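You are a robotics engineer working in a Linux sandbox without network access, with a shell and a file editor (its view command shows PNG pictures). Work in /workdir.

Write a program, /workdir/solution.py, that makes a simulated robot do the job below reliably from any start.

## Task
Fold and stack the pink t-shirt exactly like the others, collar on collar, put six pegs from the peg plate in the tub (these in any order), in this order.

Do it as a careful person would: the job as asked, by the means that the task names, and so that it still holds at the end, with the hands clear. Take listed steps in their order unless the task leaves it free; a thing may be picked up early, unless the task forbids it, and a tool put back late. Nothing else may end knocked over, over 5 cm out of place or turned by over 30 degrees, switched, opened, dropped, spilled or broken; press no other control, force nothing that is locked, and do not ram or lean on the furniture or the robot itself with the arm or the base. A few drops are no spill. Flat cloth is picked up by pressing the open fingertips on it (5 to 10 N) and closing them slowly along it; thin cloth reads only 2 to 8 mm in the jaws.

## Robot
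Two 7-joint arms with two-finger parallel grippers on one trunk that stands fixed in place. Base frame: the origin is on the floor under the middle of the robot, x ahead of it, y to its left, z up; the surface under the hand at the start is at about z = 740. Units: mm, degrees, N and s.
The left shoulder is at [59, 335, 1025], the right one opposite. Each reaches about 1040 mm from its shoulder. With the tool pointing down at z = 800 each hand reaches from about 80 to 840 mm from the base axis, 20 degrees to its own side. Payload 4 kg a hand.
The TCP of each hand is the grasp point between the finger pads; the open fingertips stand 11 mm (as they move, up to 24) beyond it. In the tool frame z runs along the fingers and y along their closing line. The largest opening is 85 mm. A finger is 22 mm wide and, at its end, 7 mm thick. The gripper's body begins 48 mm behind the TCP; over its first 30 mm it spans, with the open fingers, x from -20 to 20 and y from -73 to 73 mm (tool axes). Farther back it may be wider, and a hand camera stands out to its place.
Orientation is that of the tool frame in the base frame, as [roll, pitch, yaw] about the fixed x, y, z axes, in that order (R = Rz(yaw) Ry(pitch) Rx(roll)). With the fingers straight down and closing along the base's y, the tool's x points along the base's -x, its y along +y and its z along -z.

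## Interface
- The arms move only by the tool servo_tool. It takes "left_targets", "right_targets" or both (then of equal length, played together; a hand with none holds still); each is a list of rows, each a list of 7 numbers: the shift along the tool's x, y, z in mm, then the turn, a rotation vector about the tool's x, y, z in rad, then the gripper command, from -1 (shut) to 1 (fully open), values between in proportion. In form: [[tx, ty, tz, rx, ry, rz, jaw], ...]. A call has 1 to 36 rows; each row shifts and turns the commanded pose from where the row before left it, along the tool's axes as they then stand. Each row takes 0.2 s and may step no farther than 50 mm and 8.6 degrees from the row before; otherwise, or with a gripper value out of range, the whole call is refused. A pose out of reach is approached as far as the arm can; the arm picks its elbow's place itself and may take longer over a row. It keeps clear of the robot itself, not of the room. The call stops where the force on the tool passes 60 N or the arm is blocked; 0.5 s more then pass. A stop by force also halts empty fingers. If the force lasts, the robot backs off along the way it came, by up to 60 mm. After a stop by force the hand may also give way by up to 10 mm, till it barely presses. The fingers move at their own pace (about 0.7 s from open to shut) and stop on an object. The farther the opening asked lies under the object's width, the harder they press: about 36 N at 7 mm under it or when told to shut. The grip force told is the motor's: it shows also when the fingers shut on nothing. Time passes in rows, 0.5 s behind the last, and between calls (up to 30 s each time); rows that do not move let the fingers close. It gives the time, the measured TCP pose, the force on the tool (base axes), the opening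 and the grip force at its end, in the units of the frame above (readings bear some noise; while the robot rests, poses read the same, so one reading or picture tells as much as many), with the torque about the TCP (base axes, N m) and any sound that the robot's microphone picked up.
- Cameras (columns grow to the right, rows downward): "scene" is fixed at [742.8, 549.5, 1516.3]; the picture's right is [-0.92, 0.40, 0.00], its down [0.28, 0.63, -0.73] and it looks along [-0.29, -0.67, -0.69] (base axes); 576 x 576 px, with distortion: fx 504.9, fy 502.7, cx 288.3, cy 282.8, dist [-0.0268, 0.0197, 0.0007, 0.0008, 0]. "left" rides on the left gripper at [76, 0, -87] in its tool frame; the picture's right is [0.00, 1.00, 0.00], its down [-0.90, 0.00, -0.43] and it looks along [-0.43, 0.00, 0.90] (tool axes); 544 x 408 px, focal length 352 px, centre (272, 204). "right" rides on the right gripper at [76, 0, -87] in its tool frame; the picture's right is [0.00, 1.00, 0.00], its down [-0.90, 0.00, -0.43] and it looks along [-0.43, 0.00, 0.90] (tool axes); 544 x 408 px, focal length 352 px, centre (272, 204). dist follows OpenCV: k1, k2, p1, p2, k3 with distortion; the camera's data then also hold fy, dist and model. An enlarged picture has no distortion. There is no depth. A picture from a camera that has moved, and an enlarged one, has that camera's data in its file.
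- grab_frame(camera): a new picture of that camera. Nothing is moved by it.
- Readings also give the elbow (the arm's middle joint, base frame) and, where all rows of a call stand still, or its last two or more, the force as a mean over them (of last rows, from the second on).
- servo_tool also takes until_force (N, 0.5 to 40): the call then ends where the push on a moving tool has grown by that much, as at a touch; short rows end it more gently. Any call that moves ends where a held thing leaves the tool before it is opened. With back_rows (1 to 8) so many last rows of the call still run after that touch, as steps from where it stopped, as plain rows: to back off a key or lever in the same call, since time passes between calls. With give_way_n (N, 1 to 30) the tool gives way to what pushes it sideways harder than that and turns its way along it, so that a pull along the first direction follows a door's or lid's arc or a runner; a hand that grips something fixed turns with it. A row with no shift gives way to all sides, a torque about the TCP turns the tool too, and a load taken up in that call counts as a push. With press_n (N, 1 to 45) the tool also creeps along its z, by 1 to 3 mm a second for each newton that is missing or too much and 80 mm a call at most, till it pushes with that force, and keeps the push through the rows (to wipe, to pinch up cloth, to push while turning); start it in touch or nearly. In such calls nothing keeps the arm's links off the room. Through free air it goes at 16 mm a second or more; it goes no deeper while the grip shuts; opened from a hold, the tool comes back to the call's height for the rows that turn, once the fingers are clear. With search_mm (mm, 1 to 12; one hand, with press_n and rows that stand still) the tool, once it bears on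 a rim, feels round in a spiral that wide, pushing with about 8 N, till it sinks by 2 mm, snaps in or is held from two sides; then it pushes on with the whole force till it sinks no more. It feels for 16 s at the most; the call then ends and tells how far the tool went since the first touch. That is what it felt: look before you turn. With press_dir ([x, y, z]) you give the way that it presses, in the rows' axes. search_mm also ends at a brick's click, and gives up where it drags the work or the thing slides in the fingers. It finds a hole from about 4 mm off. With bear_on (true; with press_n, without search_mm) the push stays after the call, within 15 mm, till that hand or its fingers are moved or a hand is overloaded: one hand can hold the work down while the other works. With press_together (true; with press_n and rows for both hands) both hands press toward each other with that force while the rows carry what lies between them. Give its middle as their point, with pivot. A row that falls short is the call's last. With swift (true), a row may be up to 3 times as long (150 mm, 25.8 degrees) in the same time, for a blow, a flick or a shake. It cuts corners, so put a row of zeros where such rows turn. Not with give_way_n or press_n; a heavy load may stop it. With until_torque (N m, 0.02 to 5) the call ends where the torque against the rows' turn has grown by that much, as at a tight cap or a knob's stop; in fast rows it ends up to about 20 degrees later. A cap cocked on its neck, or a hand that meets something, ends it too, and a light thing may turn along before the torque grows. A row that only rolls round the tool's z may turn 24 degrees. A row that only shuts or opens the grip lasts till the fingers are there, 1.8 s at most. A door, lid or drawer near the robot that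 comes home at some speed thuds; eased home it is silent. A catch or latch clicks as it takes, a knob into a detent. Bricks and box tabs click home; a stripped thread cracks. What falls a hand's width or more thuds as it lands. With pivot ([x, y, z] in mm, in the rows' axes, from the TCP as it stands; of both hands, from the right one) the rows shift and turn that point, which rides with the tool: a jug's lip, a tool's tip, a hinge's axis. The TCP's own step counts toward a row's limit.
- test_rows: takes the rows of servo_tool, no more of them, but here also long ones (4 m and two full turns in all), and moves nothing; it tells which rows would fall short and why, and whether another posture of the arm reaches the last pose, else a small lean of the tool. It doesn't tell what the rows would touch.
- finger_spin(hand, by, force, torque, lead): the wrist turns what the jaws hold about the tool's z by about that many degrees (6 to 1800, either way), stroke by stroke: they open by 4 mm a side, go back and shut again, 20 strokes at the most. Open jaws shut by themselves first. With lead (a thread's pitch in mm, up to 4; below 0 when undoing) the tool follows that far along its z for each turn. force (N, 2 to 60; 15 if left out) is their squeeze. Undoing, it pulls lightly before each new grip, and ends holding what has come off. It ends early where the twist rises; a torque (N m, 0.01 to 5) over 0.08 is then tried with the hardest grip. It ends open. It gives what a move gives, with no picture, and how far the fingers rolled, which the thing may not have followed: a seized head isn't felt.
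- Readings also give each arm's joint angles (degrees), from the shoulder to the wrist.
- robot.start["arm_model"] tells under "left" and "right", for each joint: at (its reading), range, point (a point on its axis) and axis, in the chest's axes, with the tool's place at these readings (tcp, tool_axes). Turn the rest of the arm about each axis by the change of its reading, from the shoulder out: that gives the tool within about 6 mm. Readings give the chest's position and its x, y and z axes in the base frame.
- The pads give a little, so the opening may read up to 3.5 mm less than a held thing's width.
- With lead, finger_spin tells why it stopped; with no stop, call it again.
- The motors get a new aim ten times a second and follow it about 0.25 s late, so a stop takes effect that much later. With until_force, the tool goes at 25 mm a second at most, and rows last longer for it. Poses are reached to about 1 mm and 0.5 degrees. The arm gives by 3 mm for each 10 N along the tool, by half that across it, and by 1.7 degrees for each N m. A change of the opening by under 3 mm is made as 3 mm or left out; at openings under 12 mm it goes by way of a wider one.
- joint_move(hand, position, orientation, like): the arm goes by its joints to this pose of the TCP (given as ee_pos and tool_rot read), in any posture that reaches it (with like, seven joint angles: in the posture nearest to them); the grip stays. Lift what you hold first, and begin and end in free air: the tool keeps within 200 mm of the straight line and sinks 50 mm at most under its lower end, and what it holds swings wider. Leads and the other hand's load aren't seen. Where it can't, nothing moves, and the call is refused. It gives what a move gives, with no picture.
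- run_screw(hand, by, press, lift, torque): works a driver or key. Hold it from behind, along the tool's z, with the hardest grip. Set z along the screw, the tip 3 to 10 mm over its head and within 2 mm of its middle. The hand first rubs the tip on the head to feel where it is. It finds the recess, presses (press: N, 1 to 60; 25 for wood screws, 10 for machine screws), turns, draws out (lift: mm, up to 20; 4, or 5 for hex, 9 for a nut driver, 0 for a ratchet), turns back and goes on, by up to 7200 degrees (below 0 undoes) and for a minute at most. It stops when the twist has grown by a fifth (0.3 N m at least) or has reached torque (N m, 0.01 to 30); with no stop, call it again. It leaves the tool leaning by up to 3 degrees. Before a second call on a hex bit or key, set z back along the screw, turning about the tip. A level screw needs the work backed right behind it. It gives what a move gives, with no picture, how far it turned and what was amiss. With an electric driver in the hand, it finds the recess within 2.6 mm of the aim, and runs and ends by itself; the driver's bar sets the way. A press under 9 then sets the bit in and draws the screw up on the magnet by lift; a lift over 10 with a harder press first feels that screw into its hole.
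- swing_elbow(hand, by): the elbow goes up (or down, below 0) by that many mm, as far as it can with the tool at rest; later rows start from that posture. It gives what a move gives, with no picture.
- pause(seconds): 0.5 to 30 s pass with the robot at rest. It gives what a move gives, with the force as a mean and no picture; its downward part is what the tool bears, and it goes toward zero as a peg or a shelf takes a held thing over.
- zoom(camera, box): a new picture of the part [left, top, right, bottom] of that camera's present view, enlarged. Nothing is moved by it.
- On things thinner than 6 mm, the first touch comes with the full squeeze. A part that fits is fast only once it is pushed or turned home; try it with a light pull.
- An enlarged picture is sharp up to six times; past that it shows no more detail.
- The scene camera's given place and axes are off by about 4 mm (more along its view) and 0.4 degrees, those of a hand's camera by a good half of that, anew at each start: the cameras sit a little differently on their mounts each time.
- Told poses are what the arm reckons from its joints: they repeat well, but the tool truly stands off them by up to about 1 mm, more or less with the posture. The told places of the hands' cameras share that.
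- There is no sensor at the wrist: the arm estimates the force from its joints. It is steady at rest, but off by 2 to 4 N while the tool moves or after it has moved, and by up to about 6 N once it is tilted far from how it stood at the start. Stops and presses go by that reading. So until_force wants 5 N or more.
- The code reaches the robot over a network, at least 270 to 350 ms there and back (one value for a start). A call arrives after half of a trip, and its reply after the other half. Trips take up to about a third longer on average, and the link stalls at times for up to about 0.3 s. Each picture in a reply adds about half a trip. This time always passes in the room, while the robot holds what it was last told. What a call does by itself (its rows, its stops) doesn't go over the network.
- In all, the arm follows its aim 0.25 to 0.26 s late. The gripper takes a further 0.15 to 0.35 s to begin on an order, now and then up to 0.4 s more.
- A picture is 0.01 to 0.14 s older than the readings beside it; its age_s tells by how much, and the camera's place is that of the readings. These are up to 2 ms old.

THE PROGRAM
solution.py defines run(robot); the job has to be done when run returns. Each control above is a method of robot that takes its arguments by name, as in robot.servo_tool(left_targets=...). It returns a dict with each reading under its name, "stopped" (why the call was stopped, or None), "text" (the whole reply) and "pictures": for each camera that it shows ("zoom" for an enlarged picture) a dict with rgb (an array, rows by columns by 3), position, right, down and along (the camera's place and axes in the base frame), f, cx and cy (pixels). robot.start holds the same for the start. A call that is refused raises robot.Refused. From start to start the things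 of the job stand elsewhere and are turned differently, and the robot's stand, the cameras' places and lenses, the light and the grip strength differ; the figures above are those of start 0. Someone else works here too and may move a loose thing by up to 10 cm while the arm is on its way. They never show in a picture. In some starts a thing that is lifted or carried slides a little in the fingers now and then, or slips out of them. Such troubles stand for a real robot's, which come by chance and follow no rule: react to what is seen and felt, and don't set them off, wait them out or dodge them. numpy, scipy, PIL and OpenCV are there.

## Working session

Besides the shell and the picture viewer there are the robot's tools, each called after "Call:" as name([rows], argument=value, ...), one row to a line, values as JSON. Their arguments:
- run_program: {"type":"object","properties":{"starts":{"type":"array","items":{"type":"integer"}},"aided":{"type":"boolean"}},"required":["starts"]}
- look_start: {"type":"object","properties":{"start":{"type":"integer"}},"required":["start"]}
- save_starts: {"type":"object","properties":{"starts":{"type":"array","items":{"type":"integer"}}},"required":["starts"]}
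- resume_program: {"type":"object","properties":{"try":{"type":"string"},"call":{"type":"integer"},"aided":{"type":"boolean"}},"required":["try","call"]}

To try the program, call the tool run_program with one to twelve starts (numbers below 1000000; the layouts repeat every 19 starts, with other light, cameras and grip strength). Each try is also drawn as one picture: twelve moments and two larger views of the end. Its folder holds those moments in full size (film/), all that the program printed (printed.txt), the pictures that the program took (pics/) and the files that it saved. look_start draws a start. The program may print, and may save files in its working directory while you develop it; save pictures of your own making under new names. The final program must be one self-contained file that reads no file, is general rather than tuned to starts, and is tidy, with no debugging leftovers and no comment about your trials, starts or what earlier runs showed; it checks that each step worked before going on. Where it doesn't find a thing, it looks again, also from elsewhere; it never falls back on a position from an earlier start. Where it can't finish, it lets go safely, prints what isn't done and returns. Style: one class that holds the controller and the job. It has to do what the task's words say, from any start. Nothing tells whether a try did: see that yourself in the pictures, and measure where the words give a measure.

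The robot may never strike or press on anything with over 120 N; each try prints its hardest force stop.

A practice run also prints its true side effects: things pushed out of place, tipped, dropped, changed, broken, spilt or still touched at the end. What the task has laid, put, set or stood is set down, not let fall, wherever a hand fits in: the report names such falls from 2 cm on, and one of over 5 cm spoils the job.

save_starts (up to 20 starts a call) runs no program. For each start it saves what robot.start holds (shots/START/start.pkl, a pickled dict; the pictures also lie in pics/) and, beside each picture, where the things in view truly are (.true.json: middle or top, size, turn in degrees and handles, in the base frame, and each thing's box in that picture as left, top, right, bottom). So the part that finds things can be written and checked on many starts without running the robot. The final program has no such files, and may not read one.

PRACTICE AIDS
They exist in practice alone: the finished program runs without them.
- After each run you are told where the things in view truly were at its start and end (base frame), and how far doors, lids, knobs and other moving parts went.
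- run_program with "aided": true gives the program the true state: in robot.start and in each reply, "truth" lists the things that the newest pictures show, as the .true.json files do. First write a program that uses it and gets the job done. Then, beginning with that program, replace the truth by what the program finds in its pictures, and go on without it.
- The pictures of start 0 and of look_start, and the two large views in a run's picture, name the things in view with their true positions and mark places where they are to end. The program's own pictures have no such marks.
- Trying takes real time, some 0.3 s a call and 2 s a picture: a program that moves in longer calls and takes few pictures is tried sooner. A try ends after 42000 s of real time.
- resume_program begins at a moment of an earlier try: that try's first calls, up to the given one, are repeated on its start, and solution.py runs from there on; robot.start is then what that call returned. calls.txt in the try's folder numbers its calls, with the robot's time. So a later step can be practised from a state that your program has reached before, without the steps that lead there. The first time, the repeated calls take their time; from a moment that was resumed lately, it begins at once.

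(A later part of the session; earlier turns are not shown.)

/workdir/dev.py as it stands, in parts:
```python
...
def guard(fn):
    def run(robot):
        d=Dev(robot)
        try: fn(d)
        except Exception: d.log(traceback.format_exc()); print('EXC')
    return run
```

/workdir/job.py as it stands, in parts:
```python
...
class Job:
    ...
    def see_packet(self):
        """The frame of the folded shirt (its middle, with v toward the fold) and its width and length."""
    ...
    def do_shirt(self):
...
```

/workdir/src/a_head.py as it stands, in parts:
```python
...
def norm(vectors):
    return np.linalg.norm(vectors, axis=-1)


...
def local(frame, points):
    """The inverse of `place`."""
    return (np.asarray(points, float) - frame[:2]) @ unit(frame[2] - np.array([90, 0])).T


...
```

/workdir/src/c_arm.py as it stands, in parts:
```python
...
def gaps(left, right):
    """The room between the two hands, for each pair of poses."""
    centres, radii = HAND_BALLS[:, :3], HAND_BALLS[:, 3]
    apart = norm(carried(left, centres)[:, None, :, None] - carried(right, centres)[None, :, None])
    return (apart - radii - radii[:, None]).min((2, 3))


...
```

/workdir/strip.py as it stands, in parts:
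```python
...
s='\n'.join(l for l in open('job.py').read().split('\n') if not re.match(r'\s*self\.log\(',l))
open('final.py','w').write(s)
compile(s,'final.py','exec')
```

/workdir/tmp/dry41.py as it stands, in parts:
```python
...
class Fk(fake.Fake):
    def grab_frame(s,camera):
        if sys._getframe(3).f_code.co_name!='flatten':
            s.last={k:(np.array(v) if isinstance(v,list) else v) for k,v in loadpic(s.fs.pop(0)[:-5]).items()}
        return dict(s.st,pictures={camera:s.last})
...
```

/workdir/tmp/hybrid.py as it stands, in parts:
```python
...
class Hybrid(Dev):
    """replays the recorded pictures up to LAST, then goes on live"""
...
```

View /workdir/tmp/v.png

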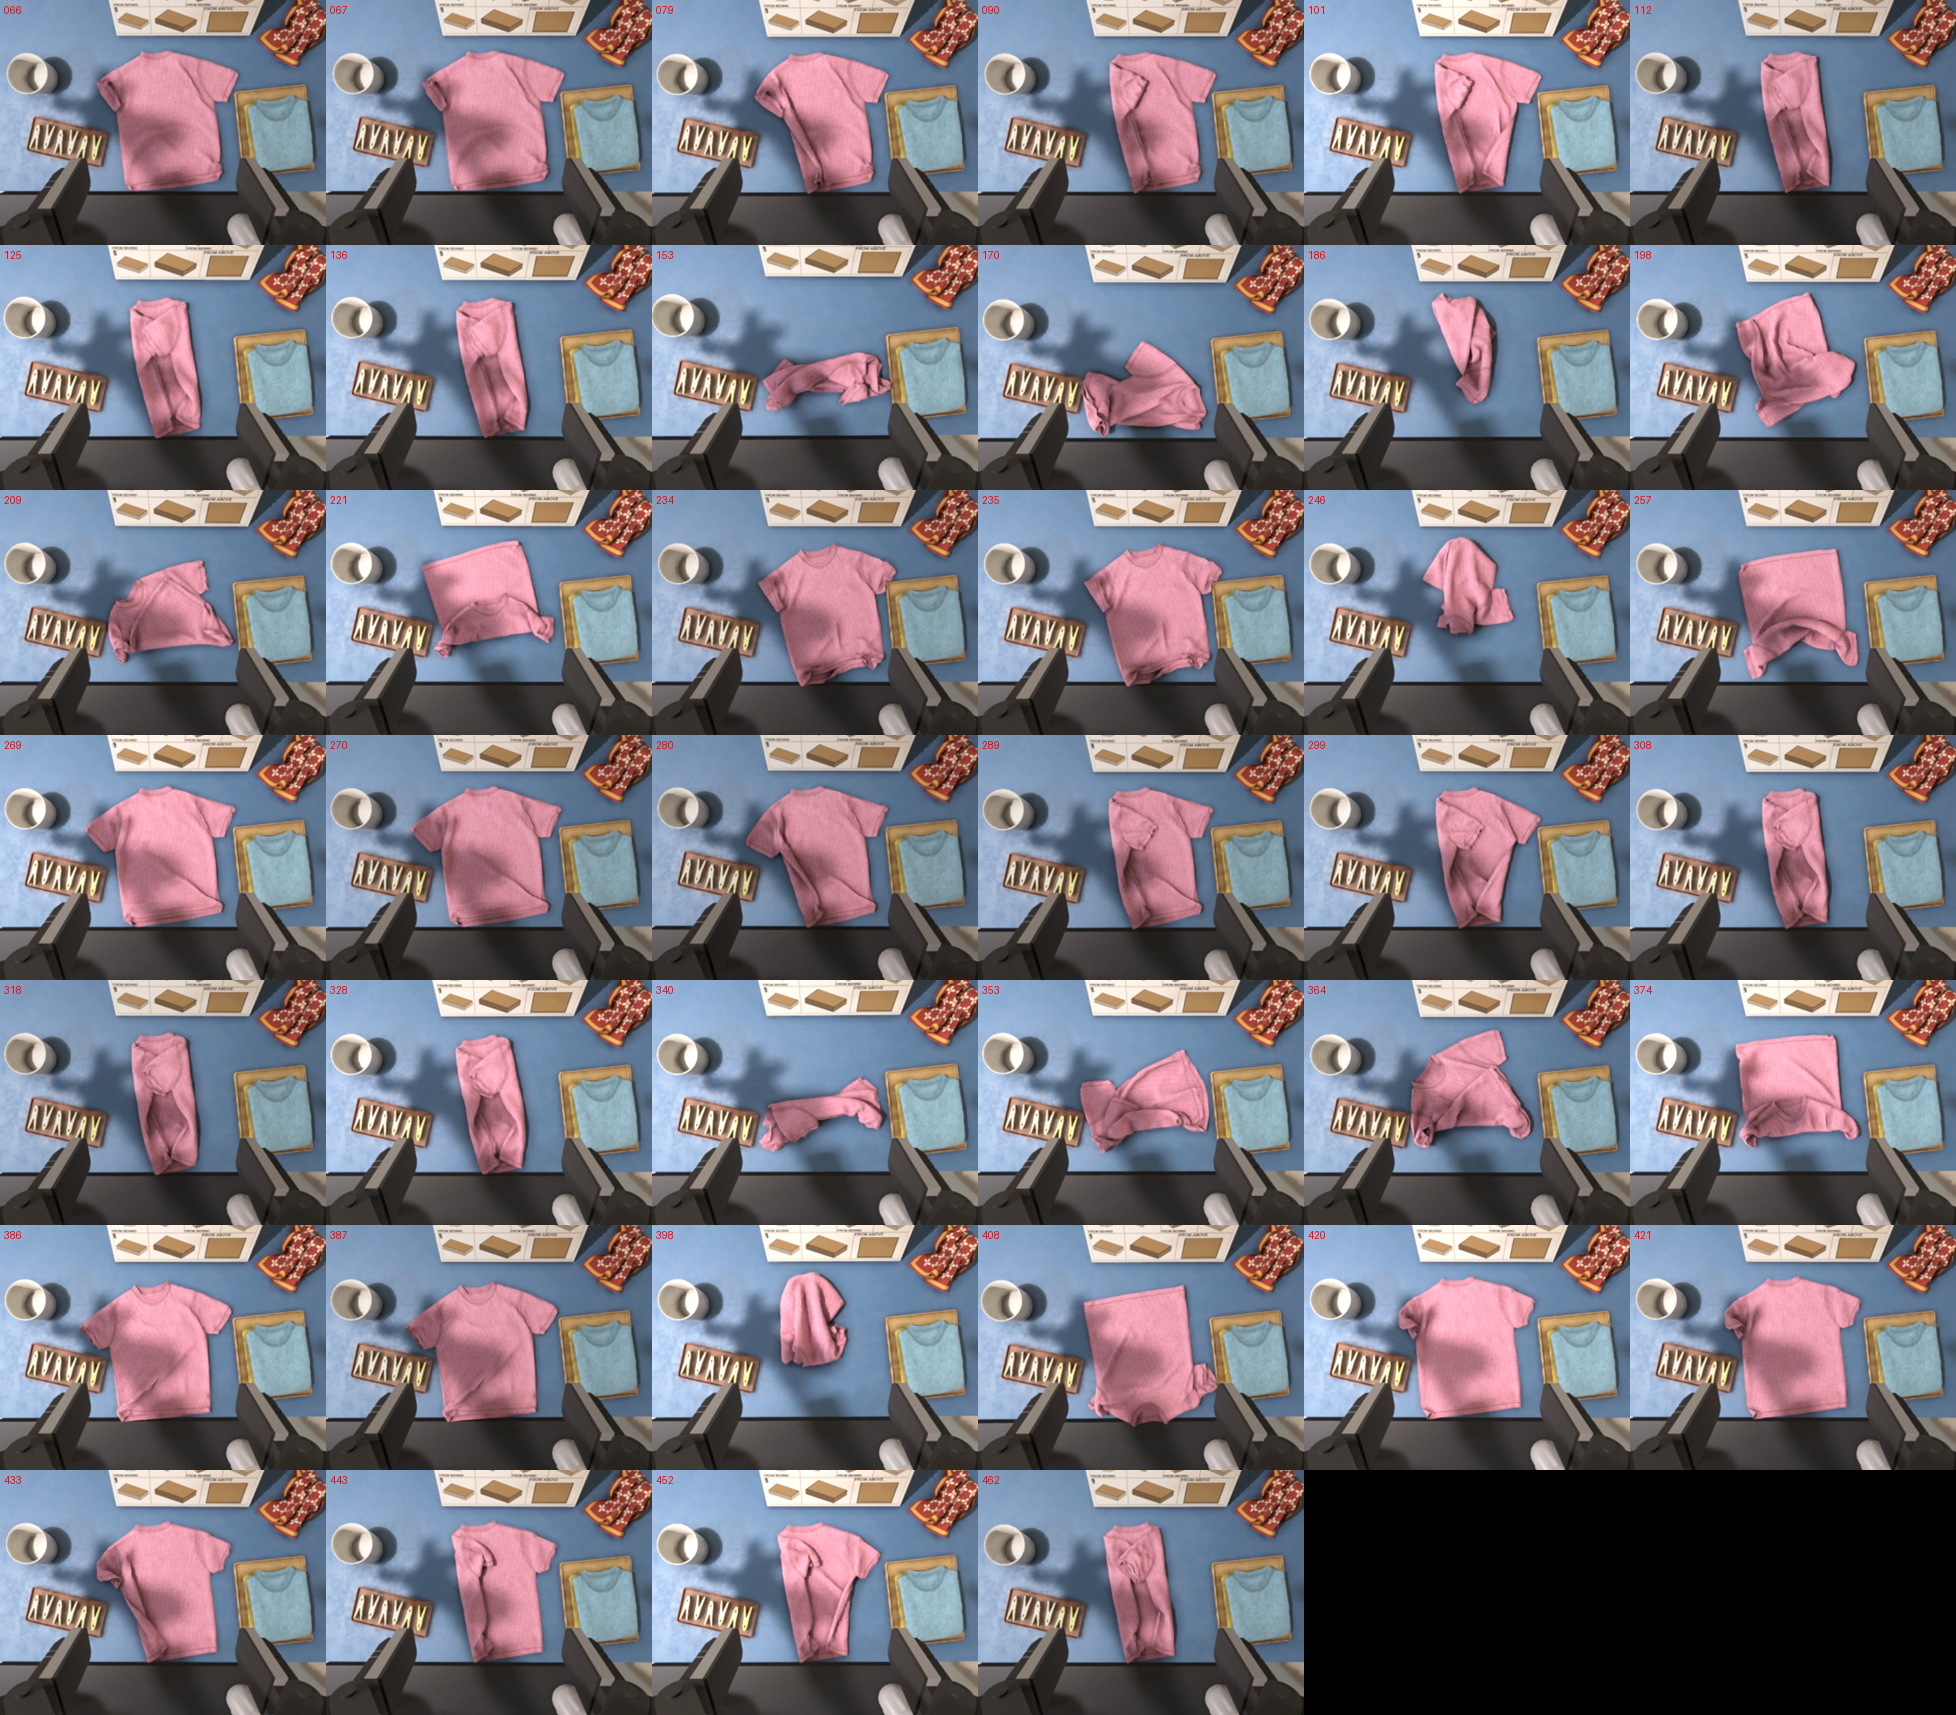

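```bash
cd /workdir; cat tmp/collar.py | head -60; cat devjob.py; cat tmp/layx.py; cat strip.py
```

```text
import sys; sys.path.insert(0,'/workdir'); sys.path.insert(0,'/workdir/tmp')
from flat import *
import re
def neck(p,pile,z=804):
    """u of the neckline arc's middle in the pile frame, and v of its bottom"""
    fr=np.r_[place(pile,(0,PILE_LENGTH/2)),pile[2]+180]
    u,v=np.meshgrid(np.arange(-44,45,2.0),np.arange(20,110.)); shade=np.log(p['rgb'][...,1]+4.)
    sh=np.arange(-50,51,1.); arcs=np.array([sample(p,shade,place(fr,np.dstack([u+s,v-.0125*u**2])),z) for s in sh])
    val=np.minimum(ndimage.gaussian_filter(arcs,(0,2.5,2),order=(0,2,0),mode='nearest'),.008).mean(2)
    i,k=np.unravel_index(np.argmax(val[:,15:75]),val[:,15:75].shape); return -sh[i],35+k
class G(Rep):
    def picture(s,hand):
        if sys._getframe(1).f_code.co_name=='flatten' and s.old: return s.lastpic
        s.lastpic=Rep.picture(s,hand); return s.lastpic
    def see_packet(s):
        s.pk=Rep.see_packet(s); s.pring=s.ring; return s.pk
    def check_stack(s): raise Stop
def report(st,frame,packet,ring,p,pile):
    o=local(frame,ring); sh=o[o[:,1]<110,0]; fo=o[o[:,1]>o[:,1].max()-60,0]
    fl=[o[np.abs(o[:,0]-(fo.max()+fo.min())/2-u)<8,1].max() for u in(-55,55)]
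    print(st,'packet-frame %.1f'%wrap(packet[2]-frame[2]),'shoulder mid %.0f fold mid %.0f'%((sh.max()+sh.min())/2,(fo.max()+fo.min())/2),'fold skew %.1f'%np.degrees((fl[0]-fl[1])/110),'neck in packet %.0f'%local(packet,frame[:2])[0],'neck on pile',neck(p,pile))
if __name__=='__main__':
  for run in sys.argv[1:]:
    for st,r in runs(run):
        if os.path.exists(r+'/log.txt'):
            fs=sorted(glob.glob(r+'/p*stack.pkl'))
            if not fs: continue
            D=[pickle.load(open(f,'rb')) for f in fs]
            pk=[d for d in D if 'see_packet' in d['stage']]; ss=[d for d in D if 'see_stack' in d['stage']]
            L=[l for l in open(r+'/log.txt') if l.startswith('> stacked')]
            if not(pk and ss and L): continue
            P=lambda d:{k:(np.array(v) if isinstance(v,list) else v) for k,v in d['pic'].items()}
            ring=find_pink(P(pk[-1]),TABLE+6); fr=pk[-1]['frame']; c,_,_,al=box(ring)
            pile=np.array(re.findall(r'-?[\d.]+',L[0])[:3],float)
            report(run+'_'+st,fr,np.r_[c,fr[2]+wrap(al-fr[2],90)],ring,P(ss[-1]),pile); continue
        j=G(r); j.old=run<'040'
        try: j.do_shirt()
        except Stop: 
            if hasattr(j,'pk'): report(run+'_'+st,j.frame,j.pk[0],j.pring,j.lastpic,j.pile)
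        except Mishap as e: print(st,e)
import os,re,time,pickle,traceback,sys,numpy as np,cv2
from job import *
import job
class Spy:
    def __init__(s,robot,d): s.r=robot; s.d=d; s.Refused=robot.Refused; s.start=robot.start
    def __getattr__(s,n):
        def call(**k):
            try: r=getattr(s.r,n)(**k)
            except s.Refused as e: s.d.log('REFUSED',n,str(e)[:200]); raise
            s.d.after(n,k,r); return r
        return call
def stage():
    f=sys._getframe(); names=[]
    while f:
        if f.f_code.co_filename.endswith('job.py') and 'devjob' not in f.f_code.co_filename: names.append(f.f_code.co_name)
        f=f.f_back
    return [n for n in names[::-1] if n not in('run','do_shirt','move','picture','view_patch','view','retry','<lambda>','flatten','fold_sides','<listcomp>','<dictcomp>')]
class Dev(Job):
    def __init__(s,robot,K=None):
        s.t0=time.time(); s.f=open('log.txt','a'); s.start=int(re.search(r'start(\d+)',os.getcwd()).group(1)); s.np=0; s.nc=0; s.truth={}; s.raw=robot
        Job.__init__(s,Spy(robot,s))
    def log(s,*a):
        def fm(x):
            if isinstance(x,dict): return '{'+' '.join(k[0]+fm(v) for k,v in x.items())+'}'
            if isinstance(x,(list,tuple,np.ndarray)): return '['+' '.join(map(fm,x))+']'
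            if isinstance(x,(float,np.floating)): return f'{x:.2f}' if abs(x)<1.5 else f'{x:.0f}'
            return str(x)
        print('>',*map(fm,a),file=s.f,flush=True)
    def after(s,n,k,l):
        s.nc+=1; st=stage(); i=lambda v:' '.join(str(int(round(x))) for x in v)
        for t in l.get('truth') or []: s.truth[t['name']]=t
        if n in('grab_frame','zoom'):
            p=next(iter(l['pictures'].values())); name=f'p{s.np:02d}_{st[0] if st else "dev"}'; s.np+=1
            pickle.dump({'pic':p,'truth':l.get('truth'),'plan':s.plan,'pile':s.pile,'frame':s.frame,'stage':st},open(name+'.pkl','wb'))
            t=s.truth.get('pink t-shirt'); print(f'{s.nc:3d} PIC',name,('C '+', '.join(i(c) for c in t['own_corners']+[t['neck'],t['centre']])+f" top{t['top_z']:.0f} open{t['lies_open']}") if t and 'peg' not in name else '',file=s.f,flush=True); return
        msg=[(l['stopped'] or '')[:100]]+[k[:12]+':'+str(v)[:140] for k,v in l.items() if 'out of reach' in k or 'sound' in k]
        hs=[h for h in HANDS if h+'_targets' in k or k.get('hand')==h] or HANDS
        print(f"{s.nc:3d} {time.time()-s.t0:4.0f} t{l['time_s']:5.1f} {n[:2]} {'.'.join(x[:9] for x in st):20}",*(f"|{h[0]} {i(l[h+'_ee_pos'])} F {i(l[h+'_contact_force'])} o{l[h+'_opening']:.1f} J {i(l[h+'_joint angles'][::2])}" for h in hs),*msg,file=s.f,flush=True)
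    def release(s):
        print('RELEASE',traceback.format_exc()[-700:],file=s.f,flush=True); Job.release(s)
    def peek(s,X,half=170):
        from vis import project
        p=s.raw.start['pictures'].get('scene') or s.raw.grab_frame(camera='scene')['pictures']['scene']; c=project(p,np.array(X,float)); r=half*p['f']/norm(np.array(X)-p['position'])
        if np.isfinite(c).all():
            c=np.clip(c,r,575-r); s.robot.zoom(camera='scene',box=[int(v) for v in (c[0]-r,c[1]-r,c[0]+r,c[1]+r)])
    def peek_hang(s):
        t=(s.tip('left')+s.tip('right'))/2; s.peek(t-(0,0,100),220)
def guard(fn,K=lambda start:{},cls=Dev):
    def run(robot):
        d=cls(robot); job.__dict__.update(K(d.start)); d.log('K',{})
        print(K(d.start),file=d.f)
        try: fn(d)
        except Exception: print(traceback.format_exc(),file=d.f,flush=True); print('EXC')
    return run
def restore(d,folder):
    """dev only: rebuild what the survey of an earlier try found"""
    import glob
    D=[pickle.load(open(f,'rb')) for f in sorted(glob.glob(f'/workdir/runs/{folder}/p*survey.pkl'))]
    for x in D: d.chart(x['pic'])
    L=pickle.load(open(sorted(glob.glob(f'/workdir/runs/{folder}/p*see_shirt.pkl'))[0],'rb'))
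    d.plan,d.pile=L['plan'],L['pile']; d.folder=d.best_hand(*(d.spot(u,v) for u in(-150,150) for v in(100,400)))
def restore_at(d,folder,name):
    restore(d,folder); L=pickle.load(open(f'/workdir/runs/{folder}/{name}.pkl','rb')); d.pile,d.frame=L['pile'],L['frame']; return L
def restore_pics(d,folder,survey,flat,pile):
    """dev only: rebuild the state of a run of the final file from its pics (numbers)"""
    import glob
    from vis import loadpic
    def L(n):
        p=loadpic(glob.glob(f'/workdir/runs/{folder}/pics/{n:03d}_*.json')[0][:-5]); return {k:(np.array(v) if isinstance(v,list) else v) for k,v in p.items()}
    for n in survey: d.chart(L(n))
    d.plan_spread(); d.frame=fit_shirt(find_pink(L(flat),TABLE+6))[0]
    d.pile=find_pile(L(pile))[0]; d.tray=find_tray(L(pile),d.pile); return L
src=open('/workdir/tmp/hybrid.py').read().replace("run=guard(lambda d:d.do_shirt(),cls=Hybrid)","")
AT={2018:139,2016:143,2017:137,2021:138}
import os,re
_s=int(re.search(r'start(\d+)',os.getcwd()).group(1)); TRY=f'050_start{_s}'; LAST=AT[_s]
exec(src)
import job
class Lay(Hybrid):
    def move(s,routes,step=48.,resumes=8,**o):
        if s.live and WATCH and step==30 and sys._getframe(1).f_code.co_name=='transfer':
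            n=len(routes['left'])
            for k in range(n):
                Hybrid.move(s,{h:r[k:k+1] for h,r in routes.items()},step,resumes,**o)
                s.log('aim',s.aim)
                if k: s.peek(np.r_[s.pile[:2],PILE_TOP+60],170)
            return True
        return Hybrid.move(s,routes,step,resumes,**o)
    def lay_on_pile(s):
        s.transfer(*s.see_packet())
        if WATCH: s.peek(np.r_[s.pile[:2],PILE_TOP+60],170)
        s.see_stack(); s.log('pile',s.pile); raise SystemExit
    def move_tray(s,way,look):
        if not s.live: Hybrid.move_tray(s,way,look)
def go(d):
    try: d.do_shirt()
    except SystemExit: pass
run=guard(go,K=lambda s:KK,cls=Lay)
"""job.py without its log lines -> final.py"""
import re,os
os.system('sh build.sh')
s='\n'.join(l for l in open('job.py').read().split('\n') if not re.match(r'\s*self\.log\(',l))
open('final.py','w').write(s)
compile(s,'final.py','exec')
```

```bash
cd /workdir; cat > tmp/h1.py <<'E'
import sys; sys.path.insert(0,'/workdir/tmp')
from sv import *
np.set_printoptions(suppress=True,precision=0,linewidth=200)
for run in ('050','054','055'):
    Z=pickle.load(open(f'/workdir/tmp/seq_{run}.pkl','rb'))
    for k,q in Z.items():
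        sides=[x for x in q['seq'] if x['name']=='side']
        x=sides[-1]
        if len(x['pins'])<2: print(k,'no pins'); continue
        (g0,t0,a0),(g1,t1,a1)=x['pins'][:2]
        o=local(x['frame'],x['ring']); end=o[o[:,1]>o[:,1].max()-45,0]
        L=[l for l in q['logs'][x['logs']:] if l[0]=='touch'][0]
        print(k,'hem w %.0f'%np.ptp(end),'apart %.0f'%norm(t0-t1),'gap %.0f'%gaps(a0[None],a1[None])[0,0],'cost %.0f'%L[2],a0[:6],a1[:6])
E
python3 tmp/h1.py; cat tmp/flat.py | head -50
```

```text
050_2001 hem w 133 apart 106 gap 32 cost 21 [ 398. -435.  762.  -81.    5.  -30.] [ 420. -551.  761.  -81.    0.   -0.]
050_2006 hem w 169 apart 115 gap 66 cost 29 [ 302. -548.  761.  -75.   11.  -41.] [ 333. -675.  761.  -75.    0.   -0.]
050_2014 hem w 160 apart 97 gap 31 cost 31 [ 301. -259.  762.  -94.   -1.  -16.] [ 304. -373.  762.  -94.    2.   24.]
050_2015 hem w 162 apart 102 gap 29 cost 30 [ 248. -274.  761.  -90.    0.   -8.] [ 245. -392.  762.  -90.   -0.   32.]
050_2016 hem w 144 apart 100 gap 27 cost 40 [ 266. -228.  761.  -94.   -1.   -8.] [ 262. -344.  762.  -84.   -3.   32.]
050_2017 hem w 161 apart 97 gap 36 cost 31 [ 310. -246.  762.  -90.   -0.  -24.] [ 313. -359.  762.  -90.    0.   16.]
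050_2018 hem w 142 apart 103 gap 30 cost 46 [222. -62. 761. -81.   1.  -8.] [ 246. -185.  758.  109.  -18.   51.]
050_2019 hem w 163 apart 110 gap 37 cost 32 [324.  29. 761.  88.   0.   0.] [323. -85. 761. -92.   0.   8.]
050_2021 hem w 132 apart 107 gap 32 cost 34 [239. -33. 762. -85.   3. -30.] [ 259. -149.  761.  -85.    0.   -0.]
050_2022 hem w 159 apart 106 gap 32 cost 29 [ 327. -124.  762.  -91.   -1.  -30.] [ 323. -243.  761.  -91.   -0.   -0.]
050_2023 hem w 161 apart 100 gap 27 cost 39 [ 263. -222.  761.  -91.   -0.   -8.] [ 266. -338.  762.  -81.   -5.   32.]
050_2024 hem w 166 apart 112 gap 27 cost 56 [205. 139. 761.  87.   0.   8.] [226.  18. 762. 107. -10.  34.]
054_2026 hem w 138 apart 104 gap 31 cost 41 [ 255. -230.  761.  -94.   -1.   -8.] [ 248. -357.  758.   86.    4.   54.]
054_2027 hem w 159 apart 100 gap 27 cost 39 [ 252. -239.  761.  -91.   -0.   -8.] [ 253. -355.  762.  -81.   -5.   32.]
054_2028 hem w 155 apart 102 gap 29 cost 33 [ 314. -204.  761.  -94.   -0.   -8.] [ 312. -322.  762.  -94.    2.   32.]
054_2029 hem w 155 apart 110 gap 36 cost 30 [ 358. -101.  761.   86.   -1.   -8.] [ 349. -214.  761.  -94.   -0.   -0.]
054_2030 hem w 149 apart 104 gap 31 cost 40 [ 277. -177.  761.  -90.   -0.   -8.] [ 276. -304.  758.   90.    0.   54.]
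054_2031 hem w 148 apart 106 gap 32 cost 24 [ 355. -278.  762.  -85.    3.  -30.] [ 367. -396.  761.  -85.    0.   -0.]
054_2032 hem w 155 apart 106 gap 32 cost 22 [ 318. -297.  762.  -82.    4.  -30.] [ 336. -414.  761.  -82.    0.   -0.]
054_31337 hem w 129 apart 106 gap 32 cost 22 [ 381. -409.  762.  -84.    3.  -30.] [ 393. -526.  761.  -84.    0.   -0.]
054_64022 hem w 167 apart 112 gap 78 cost 32 [ 308. -564.  760.  -76.   12.  -46.] [ 342. -690.  761.  -76.    0.   -0.]
054_250006 hem w 144 apart 103 gap 30 cost 52 [202. -59. 761. -82.   1.  -8.] [ 230. -181.  758.  108.  -17.   51.]
054_612339 hem w 155 apart 105 gap 31 cost 40 [250.  -7. 762. -98.  -4. -30.] [ 258. -123.  761.  -88.    0.   -0.]
054_888877 hem w 159 apart 97 gap 30 cost 31 [ 309. -253.  762.  -93.   -1.  -16.] [ 305. -366.  762.  -93.    1.   24.]
055_3004 hem w 158 apart 102 gap 29 cost 30 [ 258. -255.  761.  -91.   -0.   -8.] [ 262. -373.  762.  -91.    1.   32.]
055_3005 hem w 152 apart 97 gap 36 cost 30 [ 303. -246.  762.  -86.    2.  -24.] [ 312. -359.  762.  -86.   -1.   16.]
055_3006 hem w 164 apart 105 gap 34 cost 57 [200. -52. 761. -83.   1.  -8.] [ 235. -175.  758.  107.  -16.   52.]
055_3007 hem w 156 apart 106 gap 32 cost 32 [307.  41. 762. -88.   1. -30.] [307. -77. 761. -88.   0.  -0.]
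055_3008 hem w 140 apart 106 gap 32 cost 20 [ 397. -441.  762.  -75.    8.  -29.] [ 422. -557.  761.  -75.    0.   -0.]
055_3009 hem w 154 apart 106 gap 32 cost 29 [249. -33. 762. -82.   4. -30.] [ 269. -149.  761.  -82.    0.   -0.]
055_3010 hem w 162 apart 106 gap 32 cost 29 [ 316. -116.  762.  -89.    0.  -30.] [ 318. -234.  761.  -89.    0.   -0.]
055_3013 hem w 156 apart 108 gap 74 cost 32 [ 299. -550.  760.  -77.   11.  -47.] [ 322. -674.  761.  -77.    0.   -0.]
055_3014 hem w 157 apart 100 gap 27 cost 39 [ 250. -241.  761.  -92.   -0.   -8.] [ 248. -358.  762.  -82.   -4.   32.]
055_3015 hem w 154 apart 104 gap 31 cost 42 [ 271. -236.  761.  -96.   -1.   -8.] [ 256. -362.  758.   84.    6.   54.]
055_3017 hem w 160 apart 106 gap 32 cost 28 [ 341. -154.  762.  -91.   -1.  -30.] [ 344. -272.  761.  -91.   -0.   -0.]
055_3019 hem w 155 apart 106 gap 32 cost 24 [ 357. -279.  762.  -85.    3.  -30.] [ 372. -396.  761.  -85.    0.   -0.]
# ortho views of the flatten stages with the pinch places
import sys; sys.path.insert(0,'/workdir'); sys.path.insert(0,'/workdir/tmp')
from replay import *
import os
N=int(os.environ.get('N',300))
def ortho(p,frame,n=N,half=330,cv=200):
    g=np.stack(np.meshgrid(np.linspace(half,-half,n),np.linspace(cv-half,cv+half,n)),-1)
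    pts=place(frame,g)
    return np.dstack([sample(p,p['rgb'][...,c],pts,TABLE+6) for c in (2,1,0)]).astype(np.uint8).copy()
def px(frame,xy,n=N,half=330,cv=200):
    u,v=local(frame,xy[:2]); return int((half-u)/(2*half)*n),int((v-cv+half)/(2*half)*n)
class F(Rep):
    def __init__(s,r): Rep.__init__(s,r); s.st=[]
    def view_patch(s,o=85):
        s.pic=Rep.view_patch(s,o); return s.pic
    def see_shirt(s):
        Rep.see_shirt(s); s.st.append([s.pic,s.ring,[]])
    def pinch(s,grips,**k):
        Rep.pinch(s,grips,**k); s.st[-1][2]+=[(g[0],s.tip(h)) for h,g in grips.items()]
if __name__=='__main__':
    tiles=[]; data={}
    for st,r in runs(sys.argv[1],sys.argv[3:]):
        j=F(r)
        try: j.survey(); j.flatten()
        except (Stop,Mishap) as e: pass
        data[st]=(j.plan,j.st)
        print(st,int(st)%19,j.plan.round(),[np.round(l[2:],1).tolist() for l in j.L if l[0]=='fit'])
        for k in map(int,sys.argv[2].split(',')):
            p,ring,pin=j.st[min(k,len(j.st)-1)]
            im=ortho(p,j.plan)
            for a,b in pin:
                cv2.circle(im,px(j.plan,a),3,(0,255,0),1); cv2.circle(im,px(j.plan,b),2,(0,0,0),-1)
            cv2.putText(im,f'{st} L{int(st)%19} s{k}',(2,14),0,.5,(0,255,255),1); tiles.append(im)
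    pickle.dump(data,open(f'tmp/flat_{sys.argv[1]}.pkl','wb'))
    per=int(os.environ.get('PER',6))
    while len(tiles)%per: tiles.append(tiles[0]*0)
    cv2.imwrite('tmp/v.png',np.vstack([np.hstack(tiles[i:i+per]) for i in range(0,len(tiles),per)]))
```

```bash
cd /workdir; python3 strip.py; cmp final.py tmp/final_v8.py && echo same; cat > tmp/halfx.py <<'E'
src=open('/workdir/tmp/hybrid.py').read().replace("run=guard(lambda d:d.do_shirt(),cls=Hybrid)","")
TRY='055_start3006'; LAST=112
exec(src)
import job
class X(Hybrid):
    def move(s,routes,step=48.,resumes=8,**o):
        try:
            r=Hybrid.move(s,routes,step,resumes,**o)
            if s.live and not r: s.show()
            return r
        except Mishap:
            s.show(); raise
    def show(s):
        print(s.now['text'],file=s.f,flush=True)
        s.robot.grab_frame(camera='scene'); s.robot.grab_frame(camera='left'); s.robot.grab_frame(camera='right')
    def fold_in_half(s):
        Hybrid.fold_in_half(s); s.see_packet(); raise SystemExit
    def flatten(s):
        if s.live: raise SystemExit
        Hybrid.flatten(s)
def go(d):
    try: d.do_shirt()
    except SystemExit: pass
run=guard(go,cls=X)
E
cp tmp/halfx.py solution.py
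```

```text
same
```

Call:
resume_program(try="055_start3006", call=83)

```text
start 3006: the program ran to its end; ended at 284 s after 19 calls; force stops 1, the hardest at 61 N; side effects: none; picture: runs/056_start3006/film.png
truly, at the start (base frame, mm): pink t-shirt middle [737.0, 227.0, 772.0], its own corners (two of the hem, then the upper outer ends) [[816.0, 216.0, 741.0], [743.0, 222.0, 741.0], [708.0, 333.0, 741.0], [776.0, 140.0, 741.0]], the middle of its top edge [659.0, 265.0, 745.0], 21% lying open; peg middle [352.0, 322.0, 752.0], turned 167.0 degrees; tub top [537.0, 312.0, 744.0], turned -1.0 degrees; peg middle [335.0, 248.0, 752.0], turned 171.0 degrees; peg middle [318.0, 174.0, 752.0], turned 164.0 degrees; peg middle [334.0, 209.0, 752.0], turned -13.0 degrees; peg middle [351.0, 283.0, 752.0], turned -15.0 degrees; peg middle [317.0, 135.0, 752.0], turned -10.0 degrees; grooved post middle [500.0, 565.0, 829.0], turned -90.0 degrees; grooved post middle [500.0, 615.0, 829.0], turned -90.0 degrees; grooved post middle [500.0, 665.0, 829.0], turned -90.0 degrees; corner knob middle [420.0, 560.0, 752.0], turned -90.0 degrees; corner knob middle [420.0, 615.0, 752.0], turned -90.0 degrees; corner knob middle [420.0, 670.0, 752.0], turned -90.0 degrees; top frame middle [300.0, 570.0, 745.0], turned -90.0 degrees; tub middle [537.0, 312.0, 778.0], turned -1.0 degrees
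truly, at the end (base frame, mm): pink t-shirt middle [415.0, -87.0, 749.0], its own corners (two of the hem, then the upper outer ends) [[241.0, -120.0, 748.0], [217.0, -108.0, 756.0], [531.0, -79.0, 750.0], [520.0, -19.0, 766.0]], the middle of its top edge [612.0, -55.0, 742.0], 50% lying open; peg middle [352.0, 322.0, 752.0], turned 167.0 degrees; tub top [537.0, 312.0, 744.0], turned -1.0 degrees; peg middle [335.0, 248.0, 752.0], turned 171.0 degrees; peg middle [318.0, 174.0, 752.0], turned 164.0 degrees; peg middle [334.0, 209.0, 752.0], turned -13.0 degrees; peg middle [351.0, 283.0, 752.0], turned -15.0 degrees; peg middle [317.0, 135.0, 752.0], turned -10.0 degrees; grooved post middle [500.0, 565.0, 829.0], turned -90.0 degrees; grooved post middle [500.0, 615.0, 829.0], turned -90.0 degrees; tub middle [537.0, 312.0, 778.0], turned -1.0 degrees; grooved post middle [500.0, 665.0, 829.0], turned -90.0 degrees; corner knob middle [420.0, 560.0, 752.0], turned -90.0 degrees; corner knob middle [420.0, 615.0, 752.0], turned -90.0 degrees
```

```bash
cd /workdir; cp tmp/final_v8.py solution.py; sed -n '/LIVE/,$p' runs/056_start3006/log.txt; ls runs/056_start3006/pics
```

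```text
> LIVE {l[-0.38 -0.04 -0.86 0.00 0.00 -0.00 -0.20] r[-0.44 -0.44 0.48 -0.18 0.20 0.02 -0.20]}
> track [-0.13 0.78 0.00]
> edges [96 94 93 92 87]
> touch {l[-82 1.18 -8] r[108 -17 51]} 46
  1    9 t254.8 se fold.fold_in_h.pinch_end.pinch |l 188 -70 848 F -1 0 0 o40.4 J -76 -128 -46 57 |r 212 -194 845 F 1 -1 -1 o40.0 J 107 102 44 67 
  2   14 t258.2 se fold.fold_in_h.pinch_end.pinch |l 188 -70 786 F 0 2 0 o40.4 J -87 -144 -52 62 |r 213 -194 783 F 0 -1 0 o40.0 J 109 116 57 68 
  3   24 t259.7 se fold.fold_in_h.pinch_end.pinch |l 188 -70 768 F 0 2 2 o40.4 J -89 -146 -55 66 |r 214 -193 764 F 2 -1 19 o41.2 J 109 120 61 69  left hand ou:row 3 (row 3: the arm would meet the robot's body; short by 7.0 mm and 0.0 degrees)
  4   32 t260.8 se fold.fold_in_h.pinch_end.pinch |l 188 -70 768 F 0 2 2 o40.4 J -88 -146 -55 66 |r 215 -192 763 F 5 0 37 o42.4 J 109 120 62 69  left hand ou:row 1 (row 1: the arm would meet the robot's body; short by 8.0 mm and 0.0 degrees)
  5   43 t262.2 se fold.fold_in_h.pinch_end.pinch |l 189 -70 769 F 1 1 1 o24.0 J -88 -146 -55 66 |r 220 -191 766 F 0 0 6 o24.8 J 109 119 61 69 stopped in row 2 (right hand): the force on the tool passed its limit at 61 N (the readings are from left hand ou:row 1 (row 1: the arm would meet the robot's body; short by 8.0 mm and 0.0 degrees)
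time_s: 262.2
left_ee_pos: [189.3, -70.4, 769.1]
left_tool_rot: [-179.8, -8.0, -81.6]
left_contact_force: [0.7, 1.4, 1.1]
left_torque: [-0.22, -0.09, -0.03]
left_opening: 24.0
left_grasp_force: 0.6
left_joint angles: [-88.3, -40.7, -145.8, 118.8, -55.4, 28.9, 65.7]
left_elbow: [35.0, 54.1, 1340.9]
left hand out of reach, approached as far as the arm can: row 1 (row 1: the arm would meet the robot's body; short by 8.0 mm and 0.0 degrees)
right_ee_pos: [219.5, -191.1, 765.8]
right_tool_rot: [177.8, -55.0, 110.0]
right_contact_force: [-0.2, 0.0, 6.0]
right_torque: [0.09, -0.34, -0.04]
right_opening: 24.8
right_grasp_force: 1.1
right_joint angles: [108.9, -89.9, 118.6, 141.8, 60.7, 34.3, 69.1]
right_elbow: [211.0, -722.9, 1031.1]
left joints allow a turn about the tool's z of: [140.0, 0.0]
right joints allow a turn about the tool's z of: [360.0, -130.0]
chest position: [0.0, 0.0, 1024.7]
chest axes: [[1.0, 0.0001, 0.0002], [-0.0001, 1.0, 0.0001], [-0.0002, -0.0001, 1.0]]
stops so far: 1, the hardest at 61 N
stopped in row 2 (right hand): the force on the tool passed its limit at 61 N (the readings are from after the stop); the commanded pose is now the measured one
  6 PIC p00_fold 
  7 PIC p01_fold 
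  8 PIC p02_fold 
time_s: 262.2
left_ee_pos: [189.3, -70.4, 769.1]
left_tool_rot: [-179.8, -8.0, -81.6]
left_contact_force: [0.7, 1.4, 1.1]
left_torque: [-0.22, -0.09, -0.03]
left_opening: 24.0
left_grasp_force: 0.6
left_joint angles: [-88.3, -40.7, -145.8, 118.8, -55.4, 28.9, 65.7]
left_elbow: [35.0, 54.1, 1340.9]
left hand out of reach, approached as far as the arm can: row 1 (row 1: the arm would meet the robot's body; short by 8.0 mm and 0.0 degrees)
right_ee_pos: [219.5, -191.1, 765.8]
right_tool_rot: [177.8, -55.0, 110.0]
right_contact_force: [-0.2, 0.0, 6.0]
right_torque: [0.09, -0.34, -0.04]
right_opening: 24.8
right_grasp_force: 1.1
right_joint angles: [108.9, -89.9, 118.6, 141.8, 60.7, 34.3, 69.1]
right_elbow: [211.0, -722.9, 1031.1]
left joints allow a turn about the tool's z of: [140.0, 0.0]
right joints allow a turn about the tool's z of: [360.0, -130.0]
chest position: [0.0, 0.0, 1024.7]
chest axes: [[1.0, 0.0001, 0.0002], [-0.0001, 1.0, 0.0001], [-0.0002, -0.0001, 1.0]]
stops so far: 1, the hardest at 61 N
stopped in row 2 (right hand): the force on the tool passed its limit at 61 N (the readings are from after the stop); the commanded pose is now the measured one
  9 PIC p03_fold 
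 10 PIC p04_fold 
 11 PIC p05_fold 
time_s: 262.2
left_ee_pos: [189.3, -70.4, 769.1]
left_tool_rot: [-179.8, -8.0, -81.6]
left_contact_force: [0.7, 1.4, 1.1]
left_torque: [-0.22, -0.09, -0.03]
left_opening: 24.0
left_grasp_force: 0.6
left_joint angles: [-88.3, -40.7, -145.8, 118.8, -55.4, 28.9, 65.7]
left_elbow: [35.0, 54.1, 1340.9]
left hand out of reach, approached as far as the arm can: row 1 (row 1: the arm would meet the robot's body; short by 8.0 mm and 0.0 degrees)
right_ee_pos: [219.5, -191.1, 765.8]
right_tool_rot: [177.8, -55.0, 110.0]
right_contact_force: [-0.2, 0.0, 6.0]
right_torque: [0.09, -0.34, -0.04]
right_opening: 24.8
right_grasp_force: 1.1
right_joint angles: [108.9, -89.9, 118.6, 141.8, 60.7, 34.3, 69.1]
right_elbow: [211.0, -722.9, 1031.1]
left joints allow a turn about the tool's z of: [140.0, 0.0]
right joints allow a turn about the tool's z of: [360.0, -130.0]
chest position: [0.0, 0.0, 1024.7]
chest axes: [[1.0, 0.0001, 0.0002], [-0.0001, 1.0, 0.0001], [-0.0002, -0.0001, 1.0]]
stops so far: 1, the hardest at 61 N
stopped in row 2 (right hand): the force on the tool passed its limit at 61 N (the readings are from after the stop); the commanded pose is now the measured one
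 12 PIC p06_fold 
 13 PIC p07_fold 
 14 PIC p08_fold 
RELEASE ^^^^^^^^^^^^^^^
  File "solution.py", line 8, in move
    r=Hybrid.move(s,routes,step,resumes,**o)
  File "<string>", line 20, in move
  File "/workdir/job.py", line 529, in move
    return self.move({hand: path[done + (not stopped):] for hand, path in paths.items()},
           ~~~~~~~~~^^^^^^^^^^^^^^^^^^^^^^^^^^^^^^^^^^^^^^^^^^^^^^^^^^^^^^^^^^^^^^^^^^^^^
                     step, resumes - 1, **options)
                     ^^^^^^^^^^^^^^^^^^^^^^^^^^^^^
  File "solution.py", line 8, in move
    r=Hybrid.move(s,routes,step,resumes,**o)
  File "<string>", line 20, in move
  File "/workdir/job.py", line 525, in move
    raise Mishap("the arm met something")
job.Mishap: the arm met something

 15  120 t270.4 se fold.release.let_go  |l 189 -70 833 F 1 2 -2 o30.0 J -81 -136 -44 55 |r 220 -191 828 F 0 -1 0 o29.6 J 110 105 45 68 
 16  121 t271.6 se see_shirt.alone      |l 190 -70 920 F 1 2 -2 o30.0 J -74 -127 -31 44 |r 221 -191 918 F 0 -1 -1 o29.6 J 107 86 28 65 
 17  125 t277.3 se see_shirt.alone      |l 432 421 1153 F -1 -1 -1 o85.2 J -90 -114 36 -22 |r 375 -74 1303 F -1 -2 0 o85.2 J 78 29 17 -44 
 18  128 t282.9 jo see_shirt.alone.straighte.swing |l 432 422 1154 F 0 1 -2 o85.2 J -38 -17 -9 22 
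 19 PIC p09_see_shirt 
113_right.json
113_right.png
120_scene.json
120_scene.png
121_left.json
121_left.png
122_right.json
122_right.png
123_scene.json
123_scene.png
124_left.json
124_left.png
125_right.json
125_right.png
126_scene.json
126_scene.png
127_left.json
127_left.png
128_right.json
128_right.png
134_right.json
134_right.png
```

```bash
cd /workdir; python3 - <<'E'
import pickle
Z=pickle.load(open('tmp/seq_055.pkl','rb')); pickle.dump(Z,open('tmp/all_055.pkl','wb')); Z.pop('055_3006',None); pickle.dump(Z,open('tmp/seq_055.pkl','wb'))
E
python3 tmp/step.py 055; cat tmp/sv.py | head -30; cat tmp/tubs.py; python3 tmp/tubs.py 055
```

```text
055_3004    shoulder  80  98 mid  79  95 hem  73  86 | stack shoulders 181 fold 170 step  4  3 tab  3 collar   9
055_3005    shoulder  93  83 mid  94  84 hem  76  76 | stack shoulders 186 fold 170 step  2  2 tab  3 collar -11
055_3007    shoulder  94  89 mid  94  82 hem  80  76 | stack shoulders 182 fold 181 step  6  3 tab  3 collar -16
055_3008    shoulder  90  91 mid  84  92 hem  62  77 | stack shoulders 189 fold 176 step  2  2 tab  4 collar  -8
055_3009    shoulder  88  95 mid  80  94 hem  70  84 | stack shoulders 190 fold 175 step  4  4 tab  4 collar   5
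055_3010    shoulder  84  95 mid  85  98 hem  68  92 | stack shoulders 186 fold 186 step  2  2 tab  3 collar   9
055_3013    shoulder  80  97 mid  83  95 hem  68  88 | stack shoulders 190 fold 180 step  1  1 tab  2 collar   7
055_3014    shoulder  95  85 mid  88  83 hem  84  73 | stack shoulders 164 fold 168 step  6  4 tab  5 collar  11
055_3015    shoulder  88  93 mid  86  95 hem  70  82 | stack shoulders 182 fold 186 step  5  7 tab  7 collar  -2
055_3017    shoulder  84  95 mid  82 100 hem  67  93 | stack shoulders 181 fold 185 step  5  6 tab  6 collar  -8
055_3019    shoulder  93  91 mid  92  90 hem  72  82 | stack shoulders 168 fold 182 step  5  5 tab  6 collar  16
[ 88.  92.  86.  92.  72.  83. 182. 178.   4.   4.   4.   1.]
[ 5.  5.  5.  6.  6.  6.  8.  6.  2.  2.  1. 10.]
blue shirt: shoulders, fold [175. 167.] 28
import sys,pickle,os; sys.path.insert(0,'/workdir'); sys.path.insert(0,'/workdir/tmp')
from job import *
import glob
Q={}
for f in sorted(glob.glob('tmp/seq_0*.pkl')): Q.update(pickle.load(open(f,'rb')))
def ortho(p,frame,z,box,s):
    g=np.stack(np.meshgrid(np.arange(box[1],box[0],-s),np.arange(box[2],box[3],s)),-1); pts=place(frame,g)
    return np.dstack([sample(p,p['rgb'][...,c],pts,z) for c in (2,1,0)]).astype(np.uint8).copy()
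def steps(q):
    s=q['seq']; return [x for x in s if x['name']=='side'][-1],[x for x in s if x['name']=='packet'][-1],[x for x in s if x['name']=='stack'][-1]
if __name__=='__main__':
    cols=[]; S=1.0
    for n in sys.argv[1:]:
        k=[x for x in Q if x.endswith('_'+n)][0]; a,b,c=steps(Q[k]); T=[]
        for x,z,box in ((a,748,(-125,125,-15,455)),(b,758,(-125,125,-15,255))):
            im=ortho(x['pic'],x['frame'],z,box,S); P=lambda xy:tuple(int(t) for t in (local(x['frame'],xy[:2])*(-1,1)+(125,15))/S)
            for u in(-88,0,88): cv2.line(im,(int((125+u)/S),0),(int((125+u)/S),999),(0,130,0),1)
            for _,t,_ in x['pins']: cv2.circle(im,P(t),3,(0,0,0),-1)
            if x is b:
                for t,_ in a['ends']: cv2.circle(im,P(t),4,(255,255,0),1)
            T.append(im)
        fr=np.r_[place(c['pile'],(0,PILE_LENGTH/2)),c['pile'][2]+180]
        T.append(ortho(c['pic'],fr,804,(-125,125,-15,255),S)[:,::-1])  # mirrored, so that sides match the packet's
        im=np.vstack(T); cv2.putText(im,n,(2,14),0,.5,(0,255,255),1); cols.append(im)
    cv2.imwrite('tmp/v.png',np.hstack(cols))
import sys,glob,cv2,numpy as np
run=sys.argv[1]; cols=[]
for r in sorted(glob.glob(f'runs/{run}_start*'),key=lambda r:int(r.split('start')[1])):
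    fs=[f for f in sorted(glob.glob(r+'/pics/*.png'))]
    im=cv2.imread(fs[-1]); im=cv2.resize(im,(408,306),interpolation=cv2.INTER_AREA)
    cv2.putText(im,r.split('start')[1]+' '+fs[-1].split('/')[-1],(2,14),0,.5,(0,255,255),1); cols.append(im)
while len(cols)%3: cols.append(cols[0]*0)
cv2.imwrite('tmp/tubs.png',np.vstack([np.hstack(cols[i:i+3]) for i in range(0,len(cols),3)]))
```

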